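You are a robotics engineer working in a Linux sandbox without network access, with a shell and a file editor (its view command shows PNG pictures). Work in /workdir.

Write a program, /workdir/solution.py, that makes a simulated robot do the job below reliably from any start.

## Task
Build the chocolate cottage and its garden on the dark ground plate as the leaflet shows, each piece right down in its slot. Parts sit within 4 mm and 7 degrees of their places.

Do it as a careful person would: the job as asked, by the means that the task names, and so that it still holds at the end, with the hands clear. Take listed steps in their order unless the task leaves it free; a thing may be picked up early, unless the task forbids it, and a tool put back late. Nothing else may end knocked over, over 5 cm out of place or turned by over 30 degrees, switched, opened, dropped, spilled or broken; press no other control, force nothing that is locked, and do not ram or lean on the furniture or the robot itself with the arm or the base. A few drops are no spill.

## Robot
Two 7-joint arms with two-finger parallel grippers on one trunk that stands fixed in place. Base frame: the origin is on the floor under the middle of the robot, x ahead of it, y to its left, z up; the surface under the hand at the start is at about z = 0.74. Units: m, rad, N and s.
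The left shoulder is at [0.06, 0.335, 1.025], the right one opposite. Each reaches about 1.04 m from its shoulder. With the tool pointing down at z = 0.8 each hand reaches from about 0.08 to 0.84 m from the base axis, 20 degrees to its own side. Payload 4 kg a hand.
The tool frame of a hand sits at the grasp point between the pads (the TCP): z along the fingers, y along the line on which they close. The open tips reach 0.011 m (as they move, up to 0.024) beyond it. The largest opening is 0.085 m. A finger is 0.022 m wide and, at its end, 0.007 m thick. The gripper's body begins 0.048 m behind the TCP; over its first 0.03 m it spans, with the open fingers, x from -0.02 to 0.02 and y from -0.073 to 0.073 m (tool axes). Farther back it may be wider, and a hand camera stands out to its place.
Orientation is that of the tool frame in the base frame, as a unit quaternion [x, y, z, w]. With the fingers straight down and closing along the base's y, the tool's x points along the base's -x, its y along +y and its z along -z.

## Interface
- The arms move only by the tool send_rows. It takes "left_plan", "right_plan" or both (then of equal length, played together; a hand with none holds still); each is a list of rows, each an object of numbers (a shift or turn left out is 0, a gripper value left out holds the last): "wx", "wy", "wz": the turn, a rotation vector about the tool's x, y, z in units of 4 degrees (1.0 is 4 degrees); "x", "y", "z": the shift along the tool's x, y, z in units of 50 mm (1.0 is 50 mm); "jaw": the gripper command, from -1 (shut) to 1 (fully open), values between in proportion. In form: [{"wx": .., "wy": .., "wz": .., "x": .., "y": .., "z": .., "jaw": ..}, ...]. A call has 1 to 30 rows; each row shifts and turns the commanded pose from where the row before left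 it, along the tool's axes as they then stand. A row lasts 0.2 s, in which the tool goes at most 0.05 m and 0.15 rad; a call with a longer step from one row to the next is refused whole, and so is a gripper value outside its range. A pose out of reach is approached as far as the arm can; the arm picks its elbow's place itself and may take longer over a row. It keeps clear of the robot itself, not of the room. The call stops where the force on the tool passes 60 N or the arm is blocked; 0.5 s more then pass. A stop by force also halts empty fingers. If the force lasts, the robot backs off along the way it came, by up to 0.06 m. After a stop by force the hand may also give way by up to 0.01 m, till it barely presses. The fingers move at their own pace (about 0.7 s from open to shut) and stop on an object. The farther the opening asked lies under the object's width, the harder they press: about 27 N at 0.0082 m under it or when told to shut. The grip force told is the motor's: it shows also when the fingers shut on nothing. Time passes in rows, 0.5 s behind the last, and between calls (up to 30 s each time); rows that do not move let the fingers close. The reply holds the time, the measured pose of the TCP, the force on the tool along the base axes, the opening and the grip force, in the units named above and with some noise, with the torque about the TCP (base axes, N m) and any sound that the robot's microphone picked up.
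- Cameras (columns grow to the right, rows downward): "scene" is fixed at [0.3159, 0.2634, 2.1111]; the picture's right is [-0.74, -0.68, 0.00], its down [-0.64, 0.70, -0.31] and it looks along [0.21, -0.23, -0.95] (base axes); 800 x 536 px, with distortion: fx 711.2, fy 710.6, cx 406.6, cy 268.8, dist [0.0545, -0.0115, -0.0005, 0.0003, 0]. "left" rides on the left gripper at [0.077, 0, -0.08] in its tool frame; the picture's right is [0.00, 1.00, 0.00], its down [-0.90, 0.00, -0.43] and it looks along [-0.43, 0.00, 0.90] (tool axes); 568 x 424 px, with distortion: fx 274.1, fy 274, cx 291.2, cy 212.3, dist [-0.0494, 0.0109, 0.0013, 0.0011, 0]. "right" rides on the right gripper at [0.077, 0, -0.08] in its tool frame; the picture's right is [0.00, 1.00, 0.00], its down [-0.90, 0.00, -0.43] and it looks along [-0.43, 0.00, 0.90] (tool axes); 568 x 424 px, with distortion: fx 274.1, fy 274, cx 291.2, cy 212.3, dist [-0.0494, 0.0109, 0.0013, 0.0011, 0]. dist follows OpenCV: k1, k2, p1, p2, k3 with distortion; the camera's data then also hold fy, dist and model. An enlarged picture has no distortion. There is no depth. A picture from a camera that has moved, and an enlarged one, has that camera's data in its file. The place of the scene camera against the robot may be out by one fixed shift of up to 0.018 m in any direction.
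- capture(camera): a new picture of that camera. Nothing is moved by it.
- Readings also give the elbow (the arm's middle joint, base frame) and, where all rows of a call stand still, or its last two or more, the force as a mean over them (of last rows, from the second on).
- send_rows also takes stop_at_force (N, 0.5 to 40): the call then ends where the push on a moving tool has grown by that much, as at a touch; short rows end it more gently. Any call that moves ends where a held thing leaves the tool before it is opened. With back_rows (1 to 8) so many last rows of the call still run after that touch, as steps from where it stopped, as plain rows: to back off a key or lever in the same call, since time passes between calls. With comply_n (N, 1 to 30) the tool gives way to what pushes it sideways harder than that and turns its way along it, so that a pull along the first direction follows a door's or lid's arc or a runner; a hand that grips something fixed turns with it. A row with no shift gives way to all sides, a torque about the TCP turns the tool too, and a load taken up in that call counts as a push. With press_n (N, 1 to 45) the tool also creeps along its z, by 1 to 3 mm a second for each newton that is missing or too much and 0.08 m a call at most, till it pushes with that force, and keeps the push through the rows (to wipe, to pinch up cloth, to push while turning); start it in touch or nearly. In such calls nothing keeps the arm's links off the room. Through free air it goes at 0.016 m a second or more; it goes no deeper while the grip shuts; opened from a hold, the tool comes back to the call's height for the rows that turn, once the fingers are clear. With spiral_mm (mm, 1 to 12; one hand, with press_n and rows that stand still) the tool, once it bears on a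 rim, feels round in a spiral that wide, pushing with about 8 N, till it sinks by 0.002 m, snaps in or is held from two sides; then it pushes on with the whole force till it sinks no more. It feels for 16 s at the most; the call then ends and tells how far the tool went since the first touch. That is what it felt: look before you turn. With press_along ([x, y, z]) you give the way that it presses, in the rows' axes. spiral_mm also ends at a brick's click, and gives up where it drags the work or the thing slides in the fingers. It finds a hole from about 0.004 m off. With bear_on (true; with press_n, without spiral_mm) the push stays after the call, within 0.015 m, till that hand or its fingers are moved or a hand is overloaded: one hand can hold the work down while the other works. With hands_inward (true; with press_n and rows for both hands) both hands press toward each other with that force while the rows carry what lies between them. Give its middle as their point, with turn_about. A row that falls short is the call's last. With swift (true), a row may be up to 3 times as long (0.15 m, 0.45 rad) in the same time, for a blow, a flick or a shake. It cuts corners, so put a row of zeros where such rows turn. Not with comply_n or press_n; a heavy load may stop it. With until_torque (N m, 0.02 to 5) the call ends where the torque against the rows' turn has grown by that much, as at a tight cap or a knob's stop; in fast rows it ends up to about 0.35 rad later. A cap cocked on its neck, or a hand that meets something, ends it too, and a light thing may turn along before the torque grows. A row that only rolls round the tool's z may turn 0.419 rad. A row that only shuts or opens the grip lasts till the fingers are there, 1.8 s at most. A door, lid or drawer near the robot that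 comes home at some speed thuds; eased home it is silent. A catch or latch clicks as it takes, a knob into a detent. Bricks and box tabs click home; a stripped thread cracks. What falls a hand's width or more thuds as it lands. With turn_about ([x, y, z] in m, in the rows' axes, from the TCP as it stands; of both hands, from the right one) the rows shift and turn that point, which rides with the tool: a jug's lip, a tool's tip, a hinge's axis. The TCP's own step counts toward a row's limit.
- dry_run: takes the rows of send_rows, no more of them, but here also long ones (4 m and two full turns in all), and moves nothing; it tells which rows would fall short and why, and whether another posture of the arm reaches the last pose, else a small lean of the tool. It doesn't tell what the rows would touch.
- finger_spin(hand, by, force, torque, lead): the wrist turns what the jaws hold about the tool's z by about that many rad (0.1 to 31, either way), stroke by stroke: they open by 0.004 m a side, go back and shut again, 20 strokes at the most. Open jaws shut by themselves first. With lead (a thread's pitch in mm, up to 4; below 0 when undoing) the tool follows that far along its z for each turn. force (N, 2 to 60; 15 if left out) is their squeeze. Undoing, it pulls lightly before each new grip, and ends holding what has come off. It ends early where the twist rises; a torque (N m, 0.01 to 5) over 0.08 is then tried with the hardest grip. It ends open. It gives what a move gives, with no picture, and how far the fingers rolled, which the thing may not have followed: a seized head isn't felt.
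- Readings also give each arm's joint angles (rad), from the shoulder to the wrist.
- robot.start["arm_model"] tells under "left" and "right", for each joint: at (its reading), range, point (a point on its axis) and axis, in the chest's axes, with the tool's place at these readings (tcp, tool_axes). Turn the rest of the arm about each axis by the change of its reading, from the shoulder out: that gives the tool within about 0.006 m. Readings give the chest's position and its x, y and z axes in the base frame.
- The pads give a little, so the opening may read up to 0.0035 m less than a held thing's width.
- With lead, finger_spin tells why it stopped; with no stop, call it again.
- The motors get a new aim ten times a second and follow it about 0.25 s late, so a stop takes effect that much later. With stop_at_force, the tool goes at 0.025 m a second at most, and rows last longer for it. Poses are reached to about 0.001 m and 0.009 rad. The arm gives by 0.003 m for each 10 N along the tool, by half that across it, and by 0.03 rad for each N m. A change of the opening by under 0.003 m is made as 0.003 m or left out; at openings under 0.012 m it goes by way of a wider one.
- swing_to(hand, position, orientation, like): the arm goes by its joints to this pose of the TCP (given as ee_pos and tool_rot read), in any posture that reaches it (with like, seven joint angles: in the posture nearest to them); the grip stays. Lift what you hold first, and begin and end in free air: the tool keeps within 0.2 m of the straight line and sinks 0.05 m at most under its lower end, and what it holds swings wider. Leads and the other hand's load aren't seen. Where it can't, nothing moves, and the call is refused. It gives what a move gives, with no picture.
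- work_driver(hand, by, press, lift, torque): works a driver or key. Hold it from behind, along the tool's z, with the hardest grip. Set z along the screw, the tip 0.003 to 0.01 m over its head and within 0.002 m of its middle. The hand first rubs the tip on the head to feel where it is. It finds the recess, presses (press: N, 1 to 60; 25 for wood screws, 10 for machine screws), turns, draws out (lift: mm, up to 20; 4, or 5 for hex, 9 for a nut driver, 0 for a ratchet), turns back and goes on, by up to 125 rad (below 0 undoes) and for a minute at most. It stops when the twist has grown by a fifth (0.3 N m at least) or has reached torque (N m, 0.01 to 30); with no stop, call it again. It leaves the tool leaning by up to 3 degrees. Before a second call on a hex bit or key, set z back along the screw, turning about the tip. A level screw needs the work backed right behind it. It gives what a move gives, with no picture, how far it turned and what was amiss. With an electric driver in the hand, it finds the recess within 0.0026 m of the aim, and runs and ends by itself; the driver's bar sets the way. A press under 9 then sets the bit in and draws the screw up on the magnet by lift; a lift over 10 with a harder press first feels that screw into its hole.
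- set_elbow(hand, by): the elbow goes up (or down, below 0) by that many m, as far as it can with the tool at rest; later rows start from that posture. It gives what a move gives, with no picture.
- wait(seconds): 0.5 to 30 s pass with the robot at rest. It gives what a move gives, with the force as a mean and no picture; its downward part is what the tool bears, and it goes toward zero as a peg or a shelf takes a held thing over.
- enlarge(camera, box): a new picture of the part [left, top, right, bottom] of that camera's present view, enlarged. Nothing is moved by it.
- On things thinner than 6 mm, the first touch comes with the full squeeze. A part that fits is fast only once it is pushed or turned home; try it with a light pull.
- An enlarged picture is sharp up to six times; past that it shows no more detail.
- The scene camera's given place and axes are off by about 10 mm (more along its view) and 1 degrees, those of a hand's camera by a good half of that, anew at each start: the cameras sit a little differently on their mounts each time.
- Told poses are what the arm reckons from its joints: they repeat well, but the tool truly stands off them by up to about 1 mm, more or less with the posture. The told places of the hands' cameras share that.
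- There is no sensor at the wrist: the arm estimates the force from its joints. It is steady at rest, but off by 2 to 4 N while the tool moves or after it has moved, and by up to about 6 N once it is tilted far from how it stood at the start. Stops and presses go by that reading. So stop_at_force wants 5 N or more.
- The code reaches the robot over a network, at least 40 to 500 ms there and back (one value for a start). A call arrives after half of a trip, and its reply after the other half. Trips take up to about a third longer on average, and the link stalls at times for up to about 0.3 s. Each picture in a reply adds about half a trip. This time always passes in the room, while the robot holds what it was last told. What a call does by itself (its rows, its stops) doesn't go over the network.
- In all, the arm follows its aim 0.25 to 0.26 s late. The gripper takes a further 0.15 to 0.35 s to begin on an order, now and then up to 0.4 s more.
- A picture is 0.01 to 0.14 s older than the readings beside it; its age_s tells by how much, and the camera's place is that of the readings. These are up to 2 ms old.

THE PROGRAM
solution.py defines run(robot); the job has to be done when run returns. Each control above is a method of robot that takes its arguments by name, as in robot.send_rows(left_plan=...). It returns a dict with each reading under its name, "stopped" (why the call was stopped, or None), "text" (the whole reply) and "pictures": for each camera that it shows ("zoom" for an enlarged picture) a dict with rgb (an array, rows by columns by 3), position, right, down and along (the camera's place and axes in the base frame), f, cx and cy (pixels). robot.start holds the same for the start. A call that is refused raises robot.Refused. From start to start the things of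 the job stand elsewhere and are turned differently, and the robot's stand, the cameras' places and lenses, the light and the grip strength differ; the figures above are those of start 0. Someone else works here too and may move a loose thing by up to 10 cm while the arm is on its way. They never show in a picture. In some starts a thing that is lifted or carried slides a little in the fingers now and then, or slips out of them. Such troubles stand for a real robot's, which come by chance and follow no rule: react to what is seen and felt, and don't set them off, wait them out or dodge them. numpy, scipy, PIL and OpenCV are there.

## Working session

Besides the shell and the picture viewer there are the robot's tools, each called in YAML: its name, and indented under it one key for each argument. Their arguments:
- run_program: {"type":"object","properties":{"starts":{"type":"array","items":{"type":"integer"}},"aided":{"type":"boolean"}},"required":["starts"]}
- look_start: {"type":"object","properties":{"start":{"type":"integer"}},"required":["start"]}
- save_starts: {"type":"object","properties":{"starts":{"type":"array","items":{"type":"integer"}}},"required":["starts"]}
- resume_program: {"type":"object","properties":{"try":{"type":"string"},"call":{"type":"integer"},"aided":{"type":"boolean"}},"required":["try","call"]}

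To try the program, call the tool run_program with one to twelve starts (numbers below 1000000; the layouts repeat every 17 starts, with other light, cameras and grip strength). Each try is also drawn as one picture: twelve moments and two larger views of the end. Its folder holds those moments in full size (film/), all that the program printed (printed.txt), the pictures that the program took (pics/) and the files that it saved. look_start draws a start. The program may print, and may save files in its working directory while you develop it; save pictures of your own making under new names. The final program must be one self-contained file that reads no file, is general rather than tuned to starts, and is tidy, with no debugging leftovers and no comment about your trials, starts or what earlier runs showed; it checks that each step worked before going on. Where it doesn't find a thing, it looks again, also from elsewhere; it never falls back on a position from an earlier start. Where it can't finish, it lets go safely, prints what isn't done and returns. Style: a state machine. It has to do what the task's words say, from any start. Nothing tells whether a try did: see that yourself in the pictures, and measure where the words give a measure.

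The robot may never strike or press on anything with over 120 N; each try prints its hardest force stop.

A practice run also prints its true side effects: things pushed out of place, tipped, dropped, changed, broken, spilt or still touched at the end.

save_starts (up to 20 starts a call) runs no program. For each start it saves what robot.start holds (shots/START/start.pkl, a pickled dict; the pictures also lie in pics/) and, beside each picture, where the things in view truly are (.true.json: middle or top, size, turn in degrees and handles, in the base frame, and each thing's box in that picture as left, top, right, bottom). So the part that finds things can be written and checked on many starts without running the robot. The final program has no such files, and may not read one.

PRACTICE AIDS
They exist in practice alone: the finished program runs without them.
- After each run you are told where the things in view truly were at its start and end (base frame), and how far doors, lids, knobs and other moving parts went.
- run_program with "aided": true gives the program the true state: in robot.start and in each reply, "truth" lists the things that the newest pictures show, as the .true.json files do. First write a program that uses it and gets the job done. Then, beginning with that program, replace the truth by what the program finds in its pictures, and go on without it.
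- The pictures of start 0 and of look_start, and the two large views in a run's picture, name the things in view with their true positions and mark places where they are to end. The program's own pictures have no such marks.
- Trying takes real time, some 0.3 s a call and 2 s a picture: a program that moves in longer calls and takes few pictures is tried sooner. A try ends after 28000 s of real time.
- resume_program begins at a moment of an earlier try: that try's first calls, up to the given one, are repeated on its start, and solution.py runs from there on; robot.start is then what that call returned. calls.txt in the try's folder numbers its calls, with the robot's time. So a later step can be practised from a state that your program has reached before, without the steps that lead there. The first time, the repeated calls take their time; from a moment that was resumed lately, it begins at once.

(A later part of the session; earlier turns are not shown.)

```bash
cd /workdir; cat src/d_vision2.py src/e_rig.py
```

```text
# ---------------------------------------------------------------- finding things by their colours

BENCH = np.array([(0.42, -0.72), (1.06, 0.72)])
SHADES = [COLOUR_ID[name] for name in ("dark", "milk", "black", "slot", "pad")]


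@lru_cache(maxsize=4)
def colour_classes(view):
    """For each pixel the nearest colour of the palette, judged against the bright grey of the table."""
    rgb = cv2.GaussianBlur(view.rgb, (0, 0), 0.9) + 4
    level = rgb.mean(2)
    grey = (np.ptp(rgb, axis=2) < 0.2 * level) & (level > 0.6 * np.percentile(level, 97))
    white = np.median(rgb[grey], axis=0) if grey.sum() > 200 else np.full(3, np.percentile(level, 97))

    def features(c):
        return np.stack([np.log(c[..., 0] / c[..., 1]), np.log(c[..., 2] / c[..., 1]), np.log(c.mean(-1))], -1)

    seen, known = features(rgb / white), features((PALETTE + 4) / (PALETTE[0] + 4))
    known[[COLOUR_ID[name] for name in ("robot", "slot", "pad")]] = 9
    tolerance = 0.035 + 0.17 * np.hypot(known[:, 0], known[:, 1])
    spread = np.c_[tolerance, tolerance, np.full(len(known), 0.3)]
    return np.argmin([(((seen - k) / s) ** 2).sum(2) + np.log(s).sum() for k, s in zip(known, spread)], axis=0)


def draw(sight, things, shrink=1):
    """The things' colours as the sight would show them, -1 elsewhere."""
    canvas = np.full(tuple(-(-sight.size[::-1] // shrink)), -1, np.int16)
    to_camera, patches = inv(sight.pose), []
    for thing in things:
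        T = thing.pose
        for s in thing.shape.bulk:
            local = apply(to_camera @ T, s.points)
            if local[:, 2].min() > 0.01:
                pixels = (sight.f * local[:, :2] / local[:, 2:] + sight.centre) / shrink
                patches.append((apply(T, s.points)[:, 2].max(), s.colour, np.clip(pixels, -4000, 4000)))
    for _, colour, pixels in sorted(patches, key=lambda patch: patch[0]):
        cv2.fillConvexPoly(canvas, cv2.convexHull(np.rint(pixels * 4).astype(np.int32)), colour, cv2.LINE_8, 2)
    return canvas


def on_level(sight, pixel, z):
    eye, ray = sight.pose[:3, 3], sight.rays(np.array(pixel, float))[0]
    return eye + ray * (z - eye[2]) / min(ray[2], -0.05)


def blobs(view, shape):
    """The picture's colour classes, the pixels that known things may account for, and blobs of the shape's colours."""
    colours = [s.colour for s in sorted(shape.bulk, key=lambda s: -np.prod(s.high - s.low))]
    colours = colours[:1] + [c for c in colours if c != COLOUR_ID["cream"]]
    classes, shades = colour_classes(view), SHADES * (COLOUR_ID["dark"] in colours)
    classes = np.where(np.isin(classes, shades), COLOUR_ID["dark"], classes)
    known = np.isin(draw(view, view.things), colours + shades + [COLOUR_ID["black"], COLOUR_ID["robot"]])
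    known = cv2.dilate(known.astype(np.uint8), np.ones((5, 5), np.uint8)) > 0
    wanted = cv2.morphologyEx((np.isin(classes, colours) & ~known).astype(np.uint8), cv2.MORPH_OPEN, np.ones((2, 2), np.uint8))
    _, labels, stats, _ = cv2.connectedComponentsWithStats(wanted)
    hulls = [cv2.convexHull(cv2.findNonZero((labels == k).astype(np.uint8))) for k in np.argsort(-stats[1:, 4])[:25] + 1]
    return classes, known, [cv2.fillConvexPoly(np.zeros(labels.shape, np.uint8), hull, 1) > 0 for hull in hulls]


def guesses(view, kind, rests, ground):
    """For each blob that the kind may be, the poses that cover it best; the likeliest blob first."""
    shape, found = kind.shape, []
    classes, known, areas = blobs(view, shape)
    shrink = 2 if shape.radius > 0.06 else 1
    classes, shown = classes[::shrink, ::shrink], ~known[::shrink, ::shrink]

    def centre(mask, z):
        moments = cv2.moments(mask.astype(np.uint8))
        return on_level(view, np.array([moments["m10"], moments["m01"]]) / max(moments["m00"], 1) * shrink, z)

    for area in (area[::shrink, ::shrink] & shown for area in areas):
        spot, covers = centre(area, ground(None)), []
        if area.sum() < 12 or (spot[:2] < BENCH[0]).any() or (spot[:2] > BENCH[1]).any():
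            continue
        for rest in rests:
            upright = rest % 180 == 0
            for heading in np.arange(0, 360 / (kind.turns if upright else 1 + kind.alike_upside_down), 15):
                T = turn(Z, heading) @ turn(X, rest)
                T = raised(T, ground(spot) - apply(T, shape.corners)[:, 2].min())
                middle = apply(T, shape.middle)
                target = centre(area, middle[2])
                T = shift(target - middle) @ T
                cover = (draw(view, [Thing(shape, T)], shrink) >= 0) & shown
                if not 0.25 < area.sum() / max(cover.sum(), 1) < 3:
                    break
                T = shift(target - centre(cover, middle[2])) @ T
                drawn = draw(view, [Thing(shape, T)], shrink)
                cover = (drawn >= 0) & shown
                covers.append((((cover & area).sum() + (cover & (drawn == classes)).sum()) / 2 / (cover | area).sum(), T))
        covers.sort(key=lambda entry: -entry[0])
        if covers and covers[0][0] > 0.35:
            found.append((covers[0][0], [T for share, T in covers[:6] if share > covers[0][0] - 0.12]))
    return [poses for _, poses in sorted(found, key=lambda entry: -entry[0])]


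# ---------------------------------------------------------------- the robot

# Doubts about a held piece's known place, in the tool's axes: once it was seen there, as gripped, and after slides.
SLIPS = [(0, (0.3, 0.2, 0.3, 0.25, 0.3, 0.25), 0), (0.07, (1.3, 0.6, 1.3, 0.6, 1.3, 0.6), 0), (0.14, (3, 0.8, 3, 1, 5, 1), 0),
         *((0.21, (8, 1, 8, 2, 14, 2), degrees) for degrees in (0, 25, -25, 50, -50))]
FAINT_GRIP, GENTLE_GRIP = 0.35, 1.1     # N: a soft piece is felt at all, and is held well enough


class Setback(Exception):
    """A step did not work out."""


class Refusal(Setback):
    """The robot refused a call."""


def camera_pose(picture):
    axes = np.c_[picture["right"], picture["down"], picture["along"]]
    return pose(Rotation.from_matrix(axes).as_matrix(), picture["position"])


class Rig:
    """The robot with its latest readings."""

    def __init__(self, robot):
        self.robot, self.reading = robot, robot.start

    def call(self, control, **arguments):
        try:
            reply = getattr(self.robot, control)(**arguments)
        except self.robot.Refused as refusal:
            raise Refusal(f"{control} was refused: {refusal}")
        if "left_ee_pos" in reply:
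            self.reading = reply
        return reply


class Arm:
    """One arm with its hand, its camera and what it holds."""

    def __init__(self, rig, hand):
        self.rig, self.hand, self.side = rig, hand, SIDE[hand]
        self.model = Kinematics(hand, rig.reading)
        first = rig.reading["pictures"][hand]
        self.lens = first["f"], np.array([first["cx"], first["cy"]]), np.array(first["rgb"].shape[1::-1])
        self.nominal = inv(pose(self.model.tool[:3, :3], self.read("ee_pos"))) @ camera_pose(first)
        self.mount, self.station = Frame(self.nominal), Frame(self.tool)
        self.load, self.width, self.slips, self.asked = None, 0, SLIPS, FULL_OPENING
        self.way_out = None

    def read(self, name):
        return np.array(self.rig.reading[f"{self.hand}_{name}"], float)

    @property
    def tool(self):
        return pose(Rotation.from_quat(self.read("tool_rot")).as_matrix(), self.read("ee_pos"))

    @property
    def opening(self):
        return float(self.read("opening"))

    @property
    def joints(self):
        return self.read("joint angles")

    @property
    def body(self):
        """The hand, the limbs and the load as things."""
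        return [Thing(hand_at(self.opening), self.tool)] + self.model.limbs(self.joints) + [self.load] * bool(self.load)

    @property
    def outline(self):
        """Points of the hand and its load, in the tool's frame."""
        hand = hand_at(self.opening)
        load = [apply(self.load.local, self.load.shape.skin[::2])] if self.load else []
        return np.vstack([hand.corners, hand.skin[::4]] + load)

    def forearm_at(self, tool):
        """About where the forearm and the wrist would be with the tool at a pose near this one."""
        return [Thing(limb.shape, tool @ inv(self.tool) @ limb.pose) for limb in self.model.limbs(self.joints)[1:]]

    def stand_at(self, tool):
        self.station = Frame(tool)
        if self.load:
            self.load.parent = self.station

    def told(self, tool):
        """The pose to ask for, so that the tool comes to this one as the last fit has it."""
        return self.tool @ inv(self.station.local) @ tool

    def move(self, control, **arguments):
        """Gives the reason if the robot stopped short."""
        stopped = self.rig.call(control, **arguments)["stopped"]
        self.stand_at(self.tool)
        if self.load and not self.load.kind.soft and not self.holds(self.load.kind):
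            raise Setback(f"the {self.load.kind.name} slipped out of the {self.hand} hand")
        return stopped

    def follow(self, poses, **options):
        rows = []
        for A, B in zip([self.tool] + poses, poses):
            step = untwist(inv(A) @ B) / np.repeat([0.05, 4 * DEG], 3)
            rows.append(dict(zip(("x", "y", "z", "wx", "wy", "wz"), map(float, step))))
        for first in range(0, len(rows), 30):
            stopped = self.move("send_rows", **{self.hand + "_plan": rows[first:first + 30]}, **options)
            if stopped:
                return stopped
        return None

    def go(self, *targets, pace=0.03, **options):
        """Goes straight through the targets, where nothing should be in the way."""
        legs = [line(A, B, pace) for A, B in zip((self.tool,) + targets, targets) if not np.allclose(A, B)]
        stopped = self.follow(sum(legs, []), **options)
        if stopped:
            raise Setback(f"the {self.hand} arm was stopped: {stopped}")

    def settle(self, target, within=0.7 * MM, tries=2):
        for _ in range(tries):
            distance, angle = gap(self.tool, target)
            if distance > within or angle > 0.6 * DEG:
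                self.go(blend(self.tool, target, 0.8), pace=4 * MM)

    def withdraw(self):
        """Leaves a narrow place by its way out: an empty hand steps back by so much, then it rises to such a height."""
        if self.way_out:
            back, top = self.way_out
            self.way_out = 0, top
            off = self.tool @ shift(-Z * (0 if self.load else back))
            rise = max(top - off[2, 3], 0)
            self.go(off, raised(off, min(rise, 0.02)), pace=6 * MM)
            if rise > 0.02:
                self.go(raised(off, rise))
            self.way_out = None

    def swing(self, target, posture):
        stopped = self.move("swing_to", hand=self.hand, position=target[:3, 3].tolist(), like=posture.tolist(),
                            orientation=Rotation.from_matrix(target[:3, :3]).as_quat().tolist())
        if stopped:
            raise Setback(f"the {self.hand} arm was stopped: {stopped}")

    def set_jaws(self, opening):
        opening = float(np.clip(opening, 0, FULL_OPENING))
        if opening != self.asked:
            self.asked = opening
            self.move("send_rows", **{self.hand + "_plan": [{"jaw": 2 * opening / FULL_OPENING - 1}]})

    def pressure(self):
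        """The grip force, as the mean of a few readings."""
        return np.mean([self.rig.call("wait", seconds=0.5)[f"{self.hand}_gripper_force"] for _ in range(3)])

    def holds(self, kind):
        return self.pressure() > FAINT_GRIP if kind.soft else self.opening > self.asked + 0.6 * MM

    def grip(self, piece, way):
        for count, squeeze in enumerate(piece.kind.squeezes):
            if count:
                self.set_jaws(way.width + 2 * RELEASE_GAP)
            self.set_jaws(way.width - squeeze * MM)
            if piece.kind.soft and self.pressure() > GENTLE_GRIP:
                break
        if not self.holds(piece.kind) or self.opening > way.width + 2.5 * MM:
            found = self.opening
            self.set_jaws(way.width + 2 * PICK_GAP)
            raise Setback(f"the jaws closed to {found / MM:.1f} mm on the {piece.kind.name}")
        piece.put(self.station.pose @ inv(way.grip), self.station)
        self.load, self.width, self.slips = piece, way.width, SLIPS[1:]
        self.note_grip()

    def note_grip(self):
        """Takes the load's present place as the one from which it may slide, and turn about the pads."""
        self.load.free(np.zeros(6), inv(self.load.local) @ shift(Z * (tip_reach(self.width) - 8 * MM)))

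    def let_go(self, gap_):
        self.load = None
        self.set_jaws(self.width + 2 * gap_)

    def sight(self, tool, things, zoom=1):
        """What the camera would see with the tool at this pose."""
        return Sight(*(zoom * v for v in self.lens), Frame(tool), self.mount, things)

    def view(self, things, around=None):
        """A new picture; given points, it is enlarged as far as it still shows them."""
        sight = self.sight(self.tool, things)
        pixels = np.clip(sight.project(around)[0], 0, sight.size) if around is not None else np.array([(0, 0), sight.size])
        half = sight.size / 2 * max(0.18, (np.ptp(pixels, axis=0) / sight.size).max())
        if half[0] > 0.43 * sight.size[0]:
            picture = self.rig.call("capture", camera=self.hand)["pictures"][self.hand]
        else:
            middle = np.clip((pixels.min(0) + pixels.max(0)) / 2, half, sight.size - half)
            box_ = np.r_[middle - half, middle + half].round().tolist()
            picture = self.rig.call("enlarge", camera=self.hand, box=box_)["pictures"]["zoom"]
        self.stand_at(camera_pose(picture) @ inv(self.nominal))
        return View(picture, self.station, self.mount, things)
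```

```bash
cd /workdir; cat src/f_plan.py src/g_route.py
```

```text
# ---------------------------------------------------------------- planning grips

PICK_GAP, RELEASE_GAP = 6 * MM, 3.5 * MM       # between each open jaw and the part
LEAST_ROOM, AMPLE_ROOM = 1.2 * MM, 6 * MM      # between the hand and other things
ACROSS = 0.17                                  # farther than this past the middle, a hand is on the other arm's side


@dataclass
class Grips:
    """Poses of the tool in a part's frame, with the part's width between the jaws and a cost for each."""
    tools: np.ndarray
    widths: np.ndarray
    costs: np.ndarray


def pinch_grips(kind, axis, width, across, along):
    """Every way to lay the pads on one pair of faces: from all sides, and from shallow to deep."""
    plane = pose(np.c_[X, Z, -Y], (0, 0, kind.shape.middle[2])) if axis is Z else pose(np.c_[np.cross(axis, Z), axis, Z])
    u, v = (np.linspace(a, b, round((b - a) / 1.5) + 1) * MM for a, b in (across, along))
    patch = np.array(list(product(u, [0], v)))
    patch = patch[kind.shape.distance(apply(plane, patch + Y * (width / 2 - 1.2) * MM), MM) <= 0.01 * MM]
    centre = apply(inv(plane), kind.shape.middle)
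    enough = min(0.3 * len(patch), 110) if len(u) > 1 else min(0.9 * len(patch), 9)
    found = []
    for degrees in range(0, 360, 15):
        facing = turn(Y, degrees)
        x, _, z = apply(inv(facing), patch).T
        grid = np.array(list(product(np.arange(x.min() - 8 * MM, x.max() + 9 * MM, (4 if len(u) > 1 else 2) * MM),
                                     np.arange(z.min() + 2 * MM, z.max() + 20 * MM, 1.5 * MM))))
        aside, depth = np.abs(x - grid[:, :1]), grid[:, 1:] - z
        under = (aside < 11 * MM) & (depth > 0)
        hold = np.clip(np.minimum(11 * MM - aside, depth) / (3 * MM), 0, 1).sum(1) / enough
        deepest = np.where(aside < 13 * MM, depth, 0).max(1)
        for (gx, gz), share, inside in zip(*(v[(hold > 0.22) & (deepest < 26 * MM)] for v in (grid, hold, under))):
            lever = np.linalg.norm((patch[inside].mean(0) - centre) * ((40, 0, 40) if kind.soft else (8, 0, 2.4)))
            cost = 3 * max(1 - share, 0) ** 2 + lever + 0.5 * (kind.pinches[0][0] is not axis)
            tool = plane @ facing @ shift((gx, 0, gz - tip_reach(width * MM)))
            found += [(tool, width * MM, cost), (tool @ turn(Z, 180), width * MM, cost)]
    return found


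@lru_cache(maxsize=None)
def grips_of(kind):
    return Grips(*map(np.array, zip(*[grip for pinch in kind.pinches for grip in pinch_grips(kind, *pinch)])))


@dataclass
class Way:
    """How a hand visits a part: it hovers above it, and when empty it comes and goes by way of a step back."""
    part: np.ndarray
    grip: np.ndarray
    width: float
    back: float
    rise: float
    posture: np.ndarray

    def tool(self, kind, part):
        """The tool's pose for the part as it now stands."""
        return kind.nearest(part, self.part) @ self.grip


class Visit:
    """What it costs one arm to take a part at a pose, or leave it there, for each grip; worked out as needed."""

    def __init__(self, arm, kind, grips, part, things, gap_, rise, least):
        self.model, self.kind, self.grips, self.things = arm.model, kind, grips, things
        self.gap, self.rise, self.least = gap_, rise, least
        self.parts, self.ways = part @ kind.symmetries, {}
        self.tools = tools = self.parts[None] @ grips.tools[:, None]
        spare = np.minimum(self.model.spare_reach(tools), self.model.spare_reach(raised(tools, rise)))
        along = tools[..., :3, 2]
        outward = unit((part[:3, 3] - self.model.shoulder) * (1, 1, 0))
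        costs = 0.35 * (np.arccos(np.clip(-along[..., 2], -1, 1)) / (45 * DEG)) ** 2 + 1.5 * np.maximum(-tools[..., 2, 0], 0)
        costs += 2 * np.maximum(1 - spare / 0.06, 0) ** 2 + np.maximum(-along @ outward, 0)
        costs += 0.3 * np.maximum(self.model.side * along[..., 1], 0) + 0.1 * (1 - tools[..., :3, 0] @ outward)
        costs += 5 * max(-self.model.side * part[1, 3] - ACROSS, 0)
        self.costs = np.where((spare > 0.008 + 3 * least) & (along[..., 2] < 0.05), costs, np.inf)
        self.best = self.costs.min(1)

    def way(self, g):
        return self.ways.get((g, self.costs[g].argmin()))

    def refine(self, g):
        """Tests the most promising turn of the part for grip g, and rules out all that would fail likewise."""
        s = self.costs[g].argmin()
        if self.way(g) or not np.isfinite(self.costs[g, s]):
            return
        tool, width = self.tools[g, s], self.grips.widths[g]
        room, back, failures = self._room(tool, width)
        tracks = [] if failures else self.model.postures([raised(tool, self.rise), raised(tool, self.rise / 2), tool])
        if tracks:
            self.ways[g, s] = Way(self.parts[s], self.grips.tools[g], width, back, self.rise, tracks[0][1][0])
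            extra = 1.6 * (1 - room / AMPLE_ROOM) ** 2 + tracks[0][0] + 3 * back
            self.costs[g] += [extra if k == s else 0 if (g, k) in self.ways else min(extra, 0.6) for k in range(len(self.parts))]
        else:
            self.costs[g, s] = np.inf
            rest = np.isfinite(self.costs) & (self.grips.widths == width)[:, None]
            failures = failures or [lambda tools: np.abs(tools - tool).max((1, 2)) < 0.01]
            self.costs[rest] += np.where(np.all([fails(self.tools[rest]) for fails in failures], axis=0), np.inf, 0)
        self.best = self.costs.min(1)

    def _room(self, tool, width):
        """The hand's room and its step back; or else tests for the tool poses that fail as this one does."""
        wide, room = width + 2 * self.gap, AMPLE_ROOM
        for opening, heights in ((wide, (0,)), (width, (0, 8, 20, 40))):
            spare, fails = self._sweep(tool, opening, [(0, h * MM) for h in heights], self.things, self.least)
            room = min(room, spare)
            if room <= self.least:
                return room, 0, [fails]
        exits, everything = [], self.things + [Thing(self.kind.shape, self.parts[0])]
        for back in (0, 0.035):
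            moves = [(back * k / 3, 0) for k in (1, 2, 3) if back] + [(back, h * MM) for h in (8, 16, 26, 40, 70)]
            least = self.least if back else max(self.least, min(room - MM, 2.5 * MM))
            spare, fails = self._sweep(tool, wide, moves, everything, least)
            if spare > least:
                return min(room, spare + 2.5 * MM), back, []
            exits.append(fails)
        return room, 0, exits

    @staticmethod
    def _sweep(tool, opening, moves, things, least):
        def moved(tools, back, height):
            return raised(tools @ shift(-back * Z), height)

        points = hand_at(opening).skin
        cloud = swept(points, [moved(tool, *move) for move in moves])
        room = distances(cloud.reshape(-1, 3), things, AMPLE_ROOM).reshape(len(moves), -1)
        worst = room.min(1).argmin()
        hitting = np.argsort(room[worst])[:(room[worst] <= least).sum() or 1]
        witnesses = points[hitting[::len(hitting) // 3 + 1]]
        return room.min(), lambda tools: clearance(witnesses, moved(tools, *moves[worst]), things, AMPLE_ROOM) <= least


def serves(visits, g):
    """Whether grip g, once tested, serves each of the visits."""
    for visit in visits:
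        visit.refine(g)
        if not visit.way(g):
            return False
    return True


def cheapest_grip(costs, visits, patience=600):
    """The grip that serves all the visits at about the least cost, with that cost."""
    tested = []
    for count in range(patience):
        totals = costs + sum(visit.best for visit in visits)
        g = totals.argmin()
        if not np.isfinite(totals[g]) or (tested and min(tested)[0] < totals[g] + 0.02 * len(tested) + count / 300):
            break
        if serves(visits, g):
            tested.append((costs[g] + sum(visit.best[g] for visit in visits), g))
    return min(tested, default=(np.inf, None))


PASS_BACK = 0.07        # how far from its grip a hand waits in a hand-over


def hands_fit(kind, grips, widths, least=4 * MM):
    """Whether each hand can come and go, open, while the other one holds the part."""
    for hand, other in OTHER.items():
        path = [grips[hand] @ shift(-Z * back * MM) for back in (0, 12, 25, 45)]
        wide = hand_at(widths[hand] + 2 * PICK_GAP).skin
        if (clearance(wide, path, [Thing(hand_at(widths[other]), grips[other])], 6 * MM).min() < least
                or clearance(wide, path, [Thing(kind.shape, np.eye(4))], 3 * MM).min() < least / 2):
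            return False
    return True


@dataclass
class Meeting:
    """The part's pose in a hand-over, and for each arm its postures while it waits and while it grips."""
    part: np.ndarray
    postures: dict


def meeting(grips, widths, arms, floor):
    """Where both hands, with these grips on the part, are at ease above the floor."""
    left, right = grips["left"], grips["right"]
    apart = unit(left[:3, 2] - right[:3, 2])
    between = pose(aimed(apart, left[:3, 2] + right[:3, 2] + 0.01 * left[:3, 0]), (left[:3, 3] + right[:3, 3]) / 2)
    for height, ahead, dip in product((0.07, 0.13), (0.56, 0.5), (60, 30, 90, 0, 120, -30, 180)):
        part = pose(aimed(-Y, spin(Y * dip * DEG) @ X), (ahead, 0, floor + height)) @ inv(between)
        postures = {}
        for hand, arm in arms.items():
            path = [part @ grips[hand] @ shift(-PASS_BACK * Z), part @ grips[hand]]
            if arm.model.spare_reach(path[1]) > 0.04 and swept(hand_at(widths[hand]).corners, path)[..., 2].min() > floor:
                postures.update({hand: track for strain, track in arm.model.postures(path)[:1] if strain < 1.2})
        if len(postures) == 2:
            return Meeting(part, postures)
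    return None


def cheapest_pass(arms, giver, given, give_visits, taking, floor, patience=500):
    """The cheapest way to hand the part over so that the other hand can make its visit: cost, both grips, meeting."""
    taken, taker = taking.grips, OTHER[giver]

    def costs():
        return given.costs + sum(visit.best for visit in give_visits), taken.costs + taking.best

    rows, columns = (np.nonzero(np.isfinite(v))[0] for v in costs())
    rows, columns = (np.random.default_rng(0).permutation(v)[:1500] for v in (rows, columns))
    pairs = 1 + given.tools[rows, :3, 2] @ taken.tools[columns, :3, 2].T
    pairs = np.where(pairs < 1.55, 0.8 * np.maximum(pairs - 0.7, 0), np.inf)
    for depth, apart in ((15, 30), (-10, 48), (-60, 95)):
        here, there = (apply(T, Z * depth * MM) for T in (given.tools[rows], taken.tools[columns]))
        pairs[cdist(here, there) < apart * MM] = np.inf
    for _ in range(patience if pairs.size else 0):
        giving, taking_costs = costs()
        totals = pairs + giving[rows, None] + taking_costs[columns]
        i, j = np.unravel_index(totals.argmin(), totals.shape)
        g, t = rows[i], columns[j]
        if not np.isfinite(totals[i, j]):
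            break
        tested = all(visit.way(g) for visit in give_visits) and taking.way(t)
        if not (serves(give_visits, g) and serves([taking], t) and tested):
            continue
        grips, widths = {giver: given.tools[g], taker: taken.tools[t]}, {giver: given.widths[g], taker: taken.widths[t]}
        place = hands_fit(taking.kind, grips, widths) and meeting(grips, widths, arms, floor)
        if place:
            return totals[i, j], g, t, place
        alike = [np.abs(T - T[k]).max((1, 2)) < 3.5 * MM for T, k in ((given.tools[rows], i), (taken.tools[columns], j))]
        pairs[np.ix_(*alike)] = np.inf
    return np.inf, None, None, None


# ---------------------------------------------------------------- ways through the air

class Router:
    """Ways for one arm that keep clear of the things and the other arm; swings keep above a floor as well."""

    LEDGES = ((0, 0), (0, 0.05), (0.05, 0.05), (0.02, 0.13), (0.11, 0.11))      # higher, and nearer to the shoulder

    def __init__(self, arm, other, things, floor):
        self.model, self.outline, self.floor = arm.model, arm.outline, floor
        self.other = other.body
        self.things = things + self.other

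    def line_is_clear(self, A, B):
        room = clearance(self.outline, [A] + line(A, B, 0.015, 0.08), self.things, 12 * MM)
        return room.min() > min(room[0], room[-1], 11 * MM) - MM

    def arms_are_apart(self, postures, tools, least=0.02):
        return (distances(self.model.bones(postures), self.other, 0.08).min() > 0.07
                and clearance(self.outline, tools, self.other, 0.03).min() > least)

    def swing_is_clear(self, a, b):
        postures = np.linspace(a, b, 3 + int(np.abs(b - a).max() / 0.07))
        tools = self.model.forward(postures)[0]
        places, cloud = tools[:, :3, 3], swept(self.outline, tools)
        sinks = min(places[0, 2], places[-1, 2]) - places[:, 2].min()
        strays = cdist(places, np.linspace(places[0], places[-1], 20)).min(1).max()
        bulges = cloud[..., 0].max() - max(cloud[[0, -1], :, 0].max(), 0.8)
        return (sinks < 0.04 and strays < 0.17 and bulges < 0.025 and cloud[..., 2].min() > self.floor - 0.008
                and cloud[..., 0].min() > 0.17 and self.arms_are_apart(postures, tools))

    def ledges(self, tool, posture):
        """Poses, with postures, in a straight line from this one, at which a swing may begin or end."""
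        lack = max(self.floor - apply(tool, self.outline)[:, 2].min(), 0)
        homeward, found = unit((self.model.shoulder - tool[:3, 3]) * (1, 1, 0)), []
        for higher, nearer in self.LEDGES:
            ledge = shift(Z * (lack + higher) + homeward * nearer) @ tool
            if not lack + higher + nearer:
                found.append((tool, posture))
            elif self.model.spare_reach(ledge) > 0.012 and self.line_is_clear(tool, ledge):
                found += [(ledge, q) for q in self.model.solve(ledge, posture)]
        return found

    def route(self, tool, posture, goal, last, detour=False):
        """Legs of (pose, posture to swing to or None for a straight line); None where there is no way."""
        if np.abs(last - posture).max() < 0.35 and self.line_is_clear(tool, goal):
            return [(goal, None)]
        pairs = sorted(product(self.ledges(tool, posture), self.ledges(goal, last)),
                       key=lambda pair: gap(tool, pair[0][0])[0] + gap(goal, pair[1][0])[0])
        for by_rest in (True,) if detour else (False, True):
            for (out, a), (back, b) in pairs:
                stops = [a] + [self.model.rest((a[6] + b[6]) / 2)] * by_rest + [b]
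                if all(self.swing_is_clear(*ends) for ends in zip(stops, stops[1:])):
                    swings = [(self.model.forward(q)[0][0], q) for q in stops[1:-1]] + [(back, b)]
                    return [(out, None)] * (out is not tool) + swings + [(goal, None)] * (back is not goal)
        return None


def lookout(arm, focus, distance, elevation, azimuth, roll=0):
    """The tool pose from which the camera looks at the focus; the azimuth counts from the robot to the arm's side."""
    toward = turn(Z, -arm.side * azimuth) @ turn(Y, elevation) @ shift(-distance * X) @ pose(np.c_[Y, Z, X])
    return shift(focus) @ toward @ turn(Z, roll) @ inv(arm.mount.local)
```

```bash
cd /workdir; cat src/h_cell.py
```

```text
# ---------------------------------------------------------------- the work cell

TABLE_HEIGHT = 0.74
HEADROOM = 0.14         # nothing on the table stands higher, but for the leaflet at its back
TABLE = Shape([box((400, 1300), (-800, 800), (-40, 0), "table", exact=False)])
BACKDROP = Shape([plank([(0, 0), (160, 340), (400, 340), (400, 0)], 800, "table", exact=False)])
MOUNT_DOUBT, STATION_DOUBT = (6, 6, 6, 0.6, 0.6, 0.6), (0.8, 0.8, 0.8, 0.15, 0.15, 0.15)
SURE, CERTAIN = 0.7, 0.85       # the share of its edges that a thing has to show to be found again, or at first


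def halo(shape, T, margin):
    """Corners of a box round the shape at this pose."""
    return apply(T, shape.frame + np.sign(shape.frame - shape.middle) * margin)


class Cell:
    """The two arms and what is known of the things on the table."""

    def __init__(self, robot):
        self.rig = Rig(robot)
        self.arms = {hand: Arm(self.rig, hand) for hand in HANDS}
        self.table = Thing(TABLE, shift(Z * TABLE_HEIGHT))
        self.missing = [Thing(kind.shape, np.eye(4), kind=kind) for kind in [PLATE, *RACKS, *LOOSE]]
        self.plate, self.fallen, self.doubt = self.missing[0], set(), MOUNT_DOUBT
        self.inventory = self.missing + [Thing(kind.shape, standing(x, y, RACK_FLOOR), root, kind)
                                         for root in self.missing for kind, x, y in RACKS.get(root.kind, ())]

    @property
    def things(self):
        """All that stands on the table at a known place."""
        return [t for t in self.inventory if t.chain[0] in self.inventory and t.chain[0] not in self.missing]

    @property
    def level(self):
        return self.table.pose[2, 3]

    @property
    def floor(self):
        return self.level + HEADROOM

    def family(self, root):
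        return [thing for thing in self.inventory if root in thing.chain]

    def other(self, arm):
        return self.arms[OTHER[arm.hand]]

    def ground(self, spot):
        """The height of the table, plate or rack at this spot."""
        bases = [thing for thing in self.things if not thing.kind.pinches and spot is not None]
        return self.floor - min(cast(bases, np.r_[spot[:2], self.floor], -Z[None])[0][0], HEADROOM) if bases else self.level

    def backdrop(self, root):
        """A leaning wall right behind a thing, where the leaflet may stand."""
        return Thing(BACKDROP, shift((root.corners[:, 0].max() + 0.025, 0, self.level)))

    def lose(self, thing, fallen=False):
        thing.put(thing.pose)
        self.missing.append(thing)
        self.fallen |= {thing} if fallen else set()

    # ------------------------------------------------------------ moving

    def router(self, arm):
        return Router(arm, self.other(arm), self.things + [self.table], self.floor)

    def reach(self, arm, goal, posture, apart=0.02):
        """Takes the tool to the goal if there is a way, and if the other hand is so far from it."""
        hems_in = -arm.side * goal[1, 3] > ACROSS and not self.is_parked(self.other(arm))
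        if hems_in or not self.router(arm).arms_are_apart(posture, [goal], apart):
            return False
        detour, departed = False, False
        for _ in range(4):
            legs = self.router(arm).route(arm.tool, arm.joints, goal, posture, detour)
            if legs is None:
                break
            if legs[0][1] is None and len(legs) > 1 and not departed:
                arm.go(legs[0][0])
                departed = True
                continue
            try:
                for target, q in legs:
                    arm.go(target) if q is None else arm.swing(target, q)
                return True
            except Refusal:
                detour = True
        return False

    def travel(self, arm, goal, posture):
        """Takes the tool to the goal; the other arm makes way if it has to."""
        if not self.reach(arm, goal, posture):
            self.park(self.other(arm))
            if not self.reach(arm, goal, posture):
                raise Setback(f"the {arm.hand} arm finds no free way")

    @staticmethod
    def is_parked(arm):
        return np.abs(arm.model.rest(arm.joints[6]) - arm.joints).max() < 0.2

    def park(self, arm):
        posture = arm.model.rest(arm.joints[6])
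        return self.is_parked(arm) or self.reach(arm, arm.model.forward(posture)[0][0], posture)

    def easiest(self, arm, tool):
        """The posture for a tool pose that is least awkward and least far, with its cost."""
        options = [(strain + 0.2 * np.abs(track[0] - arm.joints).max(), track[0]) for strain, track in arm.model.postures([tool])]
        return min(options, key=lambda option: option[0], default=(np.inf, None))

    def face(self, arm, focus, distance, elevation, azimuth, rolls=(0, 60, -60)):
        """Points the arm's camera at the focus, about as asked; false if it can't."""
        options, outline = [], arm.outline
        for lower, roll in product((0, 10, 20), rolls):
            tools = [lookout(arm, focus, distance + more, elevation - lower, azimuth, roll) for more in (0, 0.025, 0.05)]
            for tool in [tool for tool in tools if apply(tool, outline)[:, 2].min() > self.floor][:1]:
                cost, posture = self.easiest(arm, tool) if arm.model.spare_reach(tool) > 0.025 else (np.inf, None)
                options += [(cost + lower / 10 + 0.4 * bool(roll), tool, posture)] * (posture is not None)
        return any(self.reach(arm, tool, posture) or self.park(self.other(arm)) and self.reach(arm, tool, posture)
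                   for _, tool, posture in sorted(options, key=lambda option: option[0])[:3])

    def lay_down(self, arm):
        """Lowers the load onto a free part of the table, and lets it go."""
        points = arm.outline
        lowest = apply(arm.tool, points)[:, 2].min() - arm.tool[2, 3]
        spots = [pose(arm.tool[:3, :3], (x, y, self.level - lowest))
                 for x, y in product(np.arange(0.52, 0.8, 0.03), np.arange(-0.45, 0.46, 0.03))]
        for spot in sorted(spots, key=lambda spot: gap(spot, arm.tool)[0]):
            above = raised(spot, HEADROOM)
            if clearance(points, line(above, spot), self.things, 0.02).min() > 0.015:
                posture = self.easiest(arm, above)[1]
                if posture is not None and arm.model.spare_reach(spot) > 0.02 and self.reach(arm, above, posture):
                    arm.way_out = 0, above[2, 3]
                    arm.follow(line(above, raised(spot, -3 * MM), 4 * MM), stop_at_force=6)
                    arm.load.put(arm.load.pose)
                    arm.let_go(PICK_GAP)
                    return arm.withdraw()
        raise Setback("there is no room to lay the piece down")

    def doubt_meter(self, holder, part):
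        """A function that tells how unsure the load's corners are at this pose, for a pose of the watching hand."""
        arm, ghost = self.other(holder), Thing(holder.load.shape, part).loosen((1, 1, 1, 1, 1, 1))
        tool = part @ inv(holder.load.local)
        things = self.things + holder.forearm_at(tool) + [Thing(hand_at(holder.opening), tool)]
        known = information(holder.sight(tool, things, 2), ghost) + np.diag((4 * ghost.spread) ** -2.0)
        known[5, 5] += 1e6 * (holder.load.kind.turns == ROUND)
        levers = [np.c_[np.eye(3), np.cross(corner - ghost.middle, np.eye(3))] for corner in apply(part, ghost.shape.frame)]

        def doubt(spot):
            covariance = np.linalg.inv(known + information(arm.sight(spot, things + [Thing(hand_at(arm.opening), spot)], 2), ghost))
            return np.sqrt(max(np.trace(lever @ covariance @ lever.T) for lever in levers))
        return doubt

    def watch(self, holder, part, path):
        """Brings the free hand to where its camera tells most about the load, here and at that pose, clear of the path."""
        arm, shape = self.other(holder), holder.load.shape
        busy = [Thing(hand_at(holder.opening + 2 * RELEASE_GAP), T) for T in path] + holder.forearm_at(path[0]) + holder.body
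        there, here = self.doubt_meter(holder, part), self.doubt_meter(holder, holder.load.pose)
        outline, options = arm.outline, []
        spots = [lookout(arm, apply(part, shape.middle), *angles) for angles in product((0.23, 0.3), (30, 44, 60), range(-60, 121, 20))]
        for spot in [arm.tool] + spots:
            sight = arm.sight(spot, [])
            if (arm.model.spare_reach(spot) > 0.03 and apply(spot, outline)[:, 2].min() > self.floor - 0.005
                    and sight.shows(sight.project(halo(shape, part, 0.03))[0]).all()
                    and clearance(outline, spot, busy + [self.backdrop(self.plate)], 0.04)[0] > 0.03):
                options.append(((there(spot) + 0.1 * here(spot)) / (0.3 * MM) + 0.3 * bool(gap(spot, arm.tool)[0] > MM), spot))
        options = sorted(options, key=lambda option: option[0])[:12]
        options = [(cost + extra / 2, spot, q) for cost, spot in options for extra, q in [self.easiest(arm, spot)] if q is not None]
        for _, spot, posture in sorted(options, key=lambda option: option[0]):
            staying = gap(spot, arm.tool)[0] < MM
            if distances(arm.model.bones(arm.joints if staying else posture), busy, 0.09).min() > 0.08:
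                if staying or self.reach(arm, spot, posture):
                    return
        raise Setback(f"the {arm.hand} hand finds no place to watch from")

    # ------------------------------------------------------------ looking

    def look(self, arm, around=None):
        view = arm.view(self.things + [part for each in self.arms.values() for part in each.body], around)
        view.station.free(self.doubt, arm.mount.local)
        return view

    def register(self, views, root, spread, without=None):
        """Finds a thing that stands on the table anew, near its known place; gives the share of its edges seen."""
        family = [thing for thing in self.family(root) if thing is not without]
        fit(views, [root.loosen((spread, spread, 0, 0, 0, spread * 0.9))], family, rounds=0)
        for view in views:
            fit([view], [view.station], family, rounds=0)
        fit(views, [root] + [view.station for view in views], family, searches=0)
        return support(views, family)

    def find_plate(self, views, spread):
        if not views or self.register(views, self.plate, spread) < SURE - 0.1:
            self.lose(self.plate)
            raise Setback("the plate is not where it was")

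    def close_look(self, arm, piece):
        """A view of the piece, if one can be had, from the side on which this hand's camera sees most of it."""
        def shown(angles):
            return Trace(arm.sight(lookout(arm, piece.middle, 0.25, *angles), self.things, 2), [piece]).plain.sum()

        for angles in sorted(product((40, 65), (-30, 10, 50, 90)), key=shown, reverse=True)[:4]:
            if self.face(arm, piece.middle, 0.25, *angles):
                view = self.look(arm, halo(piece.shape, piece.pose, 0.04))
                if piece.parent is not None:
                    self.register([view], piece.parent, 0.5, without=piece)
                return [view]
        return []

    def identify(self, arm, view, root):
        """Places a missing thing if the view shows it and a close look bears that out."""
        family, fallen = self.family(root), root in self.fallen
        for poses in guesses(view, root.kind, root.kind.rests[:None if fallen else 1], self.ground)[:3]:
            if view.shows(view.project(apply(poses[0], root.shape.skin))[0]).mean() < 0.85:
                continue
            close, verdicts = self.look(arm, halo(root.shape, poses[0], 0.02)), []
            for T in poses:
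                root.put(T)
                close.station.change = np.zeros(6)
                fit([close], [root.loosen((6, 6, 0, 0, 0, 7)), close.station], family, searches=2)
                verdicts.append((support([close], family) * (exposure(close, family) > 0.65), root.pose))
            share, T = max(verdicts, key=lambda verdict: verdict[0])
            if share > CERTAIN:
                root.put(T)
                self.missing.remove(root)
                view.things += family
                for thing in self.things:
                    if thing.parent is None and thing.kind in LOOSE and thing is not root:
                        if distances(thing.corners, family, MM).min() < -2 * MM:
                            self.lose(thing, thing in self.fallen)
                return

    def search(self, wanted):
        """Looks from one place after another till the wanted things are found."""
        last = [t.middle[:2] for t in wanted if t.middle[2] > self.level - 0.1] or [(0.7, 0)] * (self.plate in wanted)
        places = [(y >= 0, x, y, 65, 20) for x, y in last[:1]] + [(y < 0, x, y, 55, 50) for x, y in last[:1]]
        places += [(left, x, y if left else -y, elevation, azimuth) for x, y, elevation, azimuth in (
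            (0.7, 0.33, 65, 0), (0.8, 0.15, 55, 40), (0.8, 0.48, 55, -20), (0.6, 0.1, 75, 60), (0.6, 0.5, 75, -30),
            (0.88, 0.3, 50, 10)) for left in (True, False)]
        for left, x, y, elevation, azimuth in places:
            arm = self.arms["left" if left else "right"]
            if not arm.load:
                arm.set_jaws(FULL_OPENING)
            if self.face(arm, np.array([x, y, self.level]), 0.36, elevation, azimuth):
                view = self.look(arm)
                for root in [thing for thing in wanted if thing in self.missing]:
                    self.identify(arm, view, root)
            if not set(wanted) & set(self.missing):
                return
        raise Setback("not found: " + ", ".join(thing.kind.name for thing in wanted if thing in self.missing))

    def calibrate(self):
        """Finds how the hands' cameras sit, and the table's height, from views of the plate."""
        views = []
        for arm in self.arms.values():
            before = len(views)
            for elevation, azimuth, roll in ((62, 10, 0), (42, -25, 0), (62, 10, -115), (42, 75, 0)):
                if self.face(arm, self.plate.middle, 0.29, elevation, azimuth, [roll * arm.side]):
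                    view = self.look(arm)
                    fit([view], [view.station.allow((8, 8, 8, 1, 1, 1))], [self.plate], searches=2)
                    if agreement([view], [self.plate])[0] > SURE:
                        views.append(view)
            if len(views) - before < 3:
                self.lose(self.plate)
                raise Setback(f"the {arm.hand} camera does not show the plate where it was")
            self.park(arm)
        frames = [arm.mount.free(MOUNT_DOUBT) for arm in self.arms.values()] + [self.plate.loosen((10, 10, 3, 0, 0, 2))]
        fit(views, frames + [view.station.allow((0.5, 0.5, 0.5, 0.08, 0.08, 0.08)) for view in views], [self.plate], 0, 3)
        self.table.put(shift(Z * self.plate.pose[2, 3]))
        self.doubt = STATION_DOUBT

    # ------------------------------------------------------------ planning

    def visit(self, arm, piece, grips, least, seat=None):
        """The arm's visit to the piece where it stands or, given one, to its seat."""
        part, root = (piece.pose, piece.chain[0]) if seat is None else (seat, self.plate)
        others = [thing for thing in self.things if thing is not piece]
        around = [thing for thing in others if np.linalg.norm(thing.middle - part[:3, 3]) < 0.14] + [root]
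        rise = max(t.corners[:, 2].max() for t in around) + 0.02 - apply(part, piece.shape.corners)[:, 2].min()
        gap_, rise = (PICK_GAP, max(rise, 0.07)) if seat is None else (RELEASE_GAP, max(rise, 0.04))
        return Visit(arm, piece.kind, grips, part, others + [self.table, self.backdrop(root)], gap_, rise, least)

    def plan(self, piece, seat, least):
        """The cheapest plan that takes the piece to the seat from where it stands or is held; None if there is none."""
        grips, plans = grips_of(piece.kind), []
        placing = {hand: self.visit(arm, piece, grips, least, seat) for hand, arm in self.arms.items()}
        holders = [arm for arm in self.arms.values() if arm.load is piece]
        if holders:
            arm, = holders
            held = Grips(inv(piece.local)[None], np.array([arm.width]), np.zeros(1))
            starts = [(arm, held, [], self.visit(arm, piece, held, min(least, 0), seat))]
        else:
            starts = [(arm, grips, [self.visit(arm, piece, grips, least)], placing[hand]) for hand, arm in self.arms.items()]
        for arm, given, picking, own in starts:
            cost, g = cheapest_grip(given.costs, picking + [own])
            if g is not None:
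                plans.append(Plan(cost, piece, arm, picking[0].way(g) if picking else None, None, arm, own.way(g)))
        for arm, given, picking, _ in starts if min((plan.cost for plan in plans), default=np.inf) > PASS_COST + 1 else ():
            taking = placing[OTHER[arm.hand]]
            cost, g, t, place = cheapest_pass(self.arms, arm.hand, given, picking, taking, self.floor)
            if place:
                plans.append(Plan(cost + PASS_COST, piece, arm, picking[0].way(g) if picking else None,
                                  place, self.other(arm), taking.way(t)))
        return min(plans, key=lambda plan: plan.cost, default=None)


PASS_COST = 2.2


@dataclass
class Plan:
    """Which hand takes a piece and how, where it hands it over if it has to, and how it is set down."""
    cost: float
    piece: Thing
    picker: Arm
    pick: Way
    meeting: Meeting
    placer: Arm
    place: Way
```

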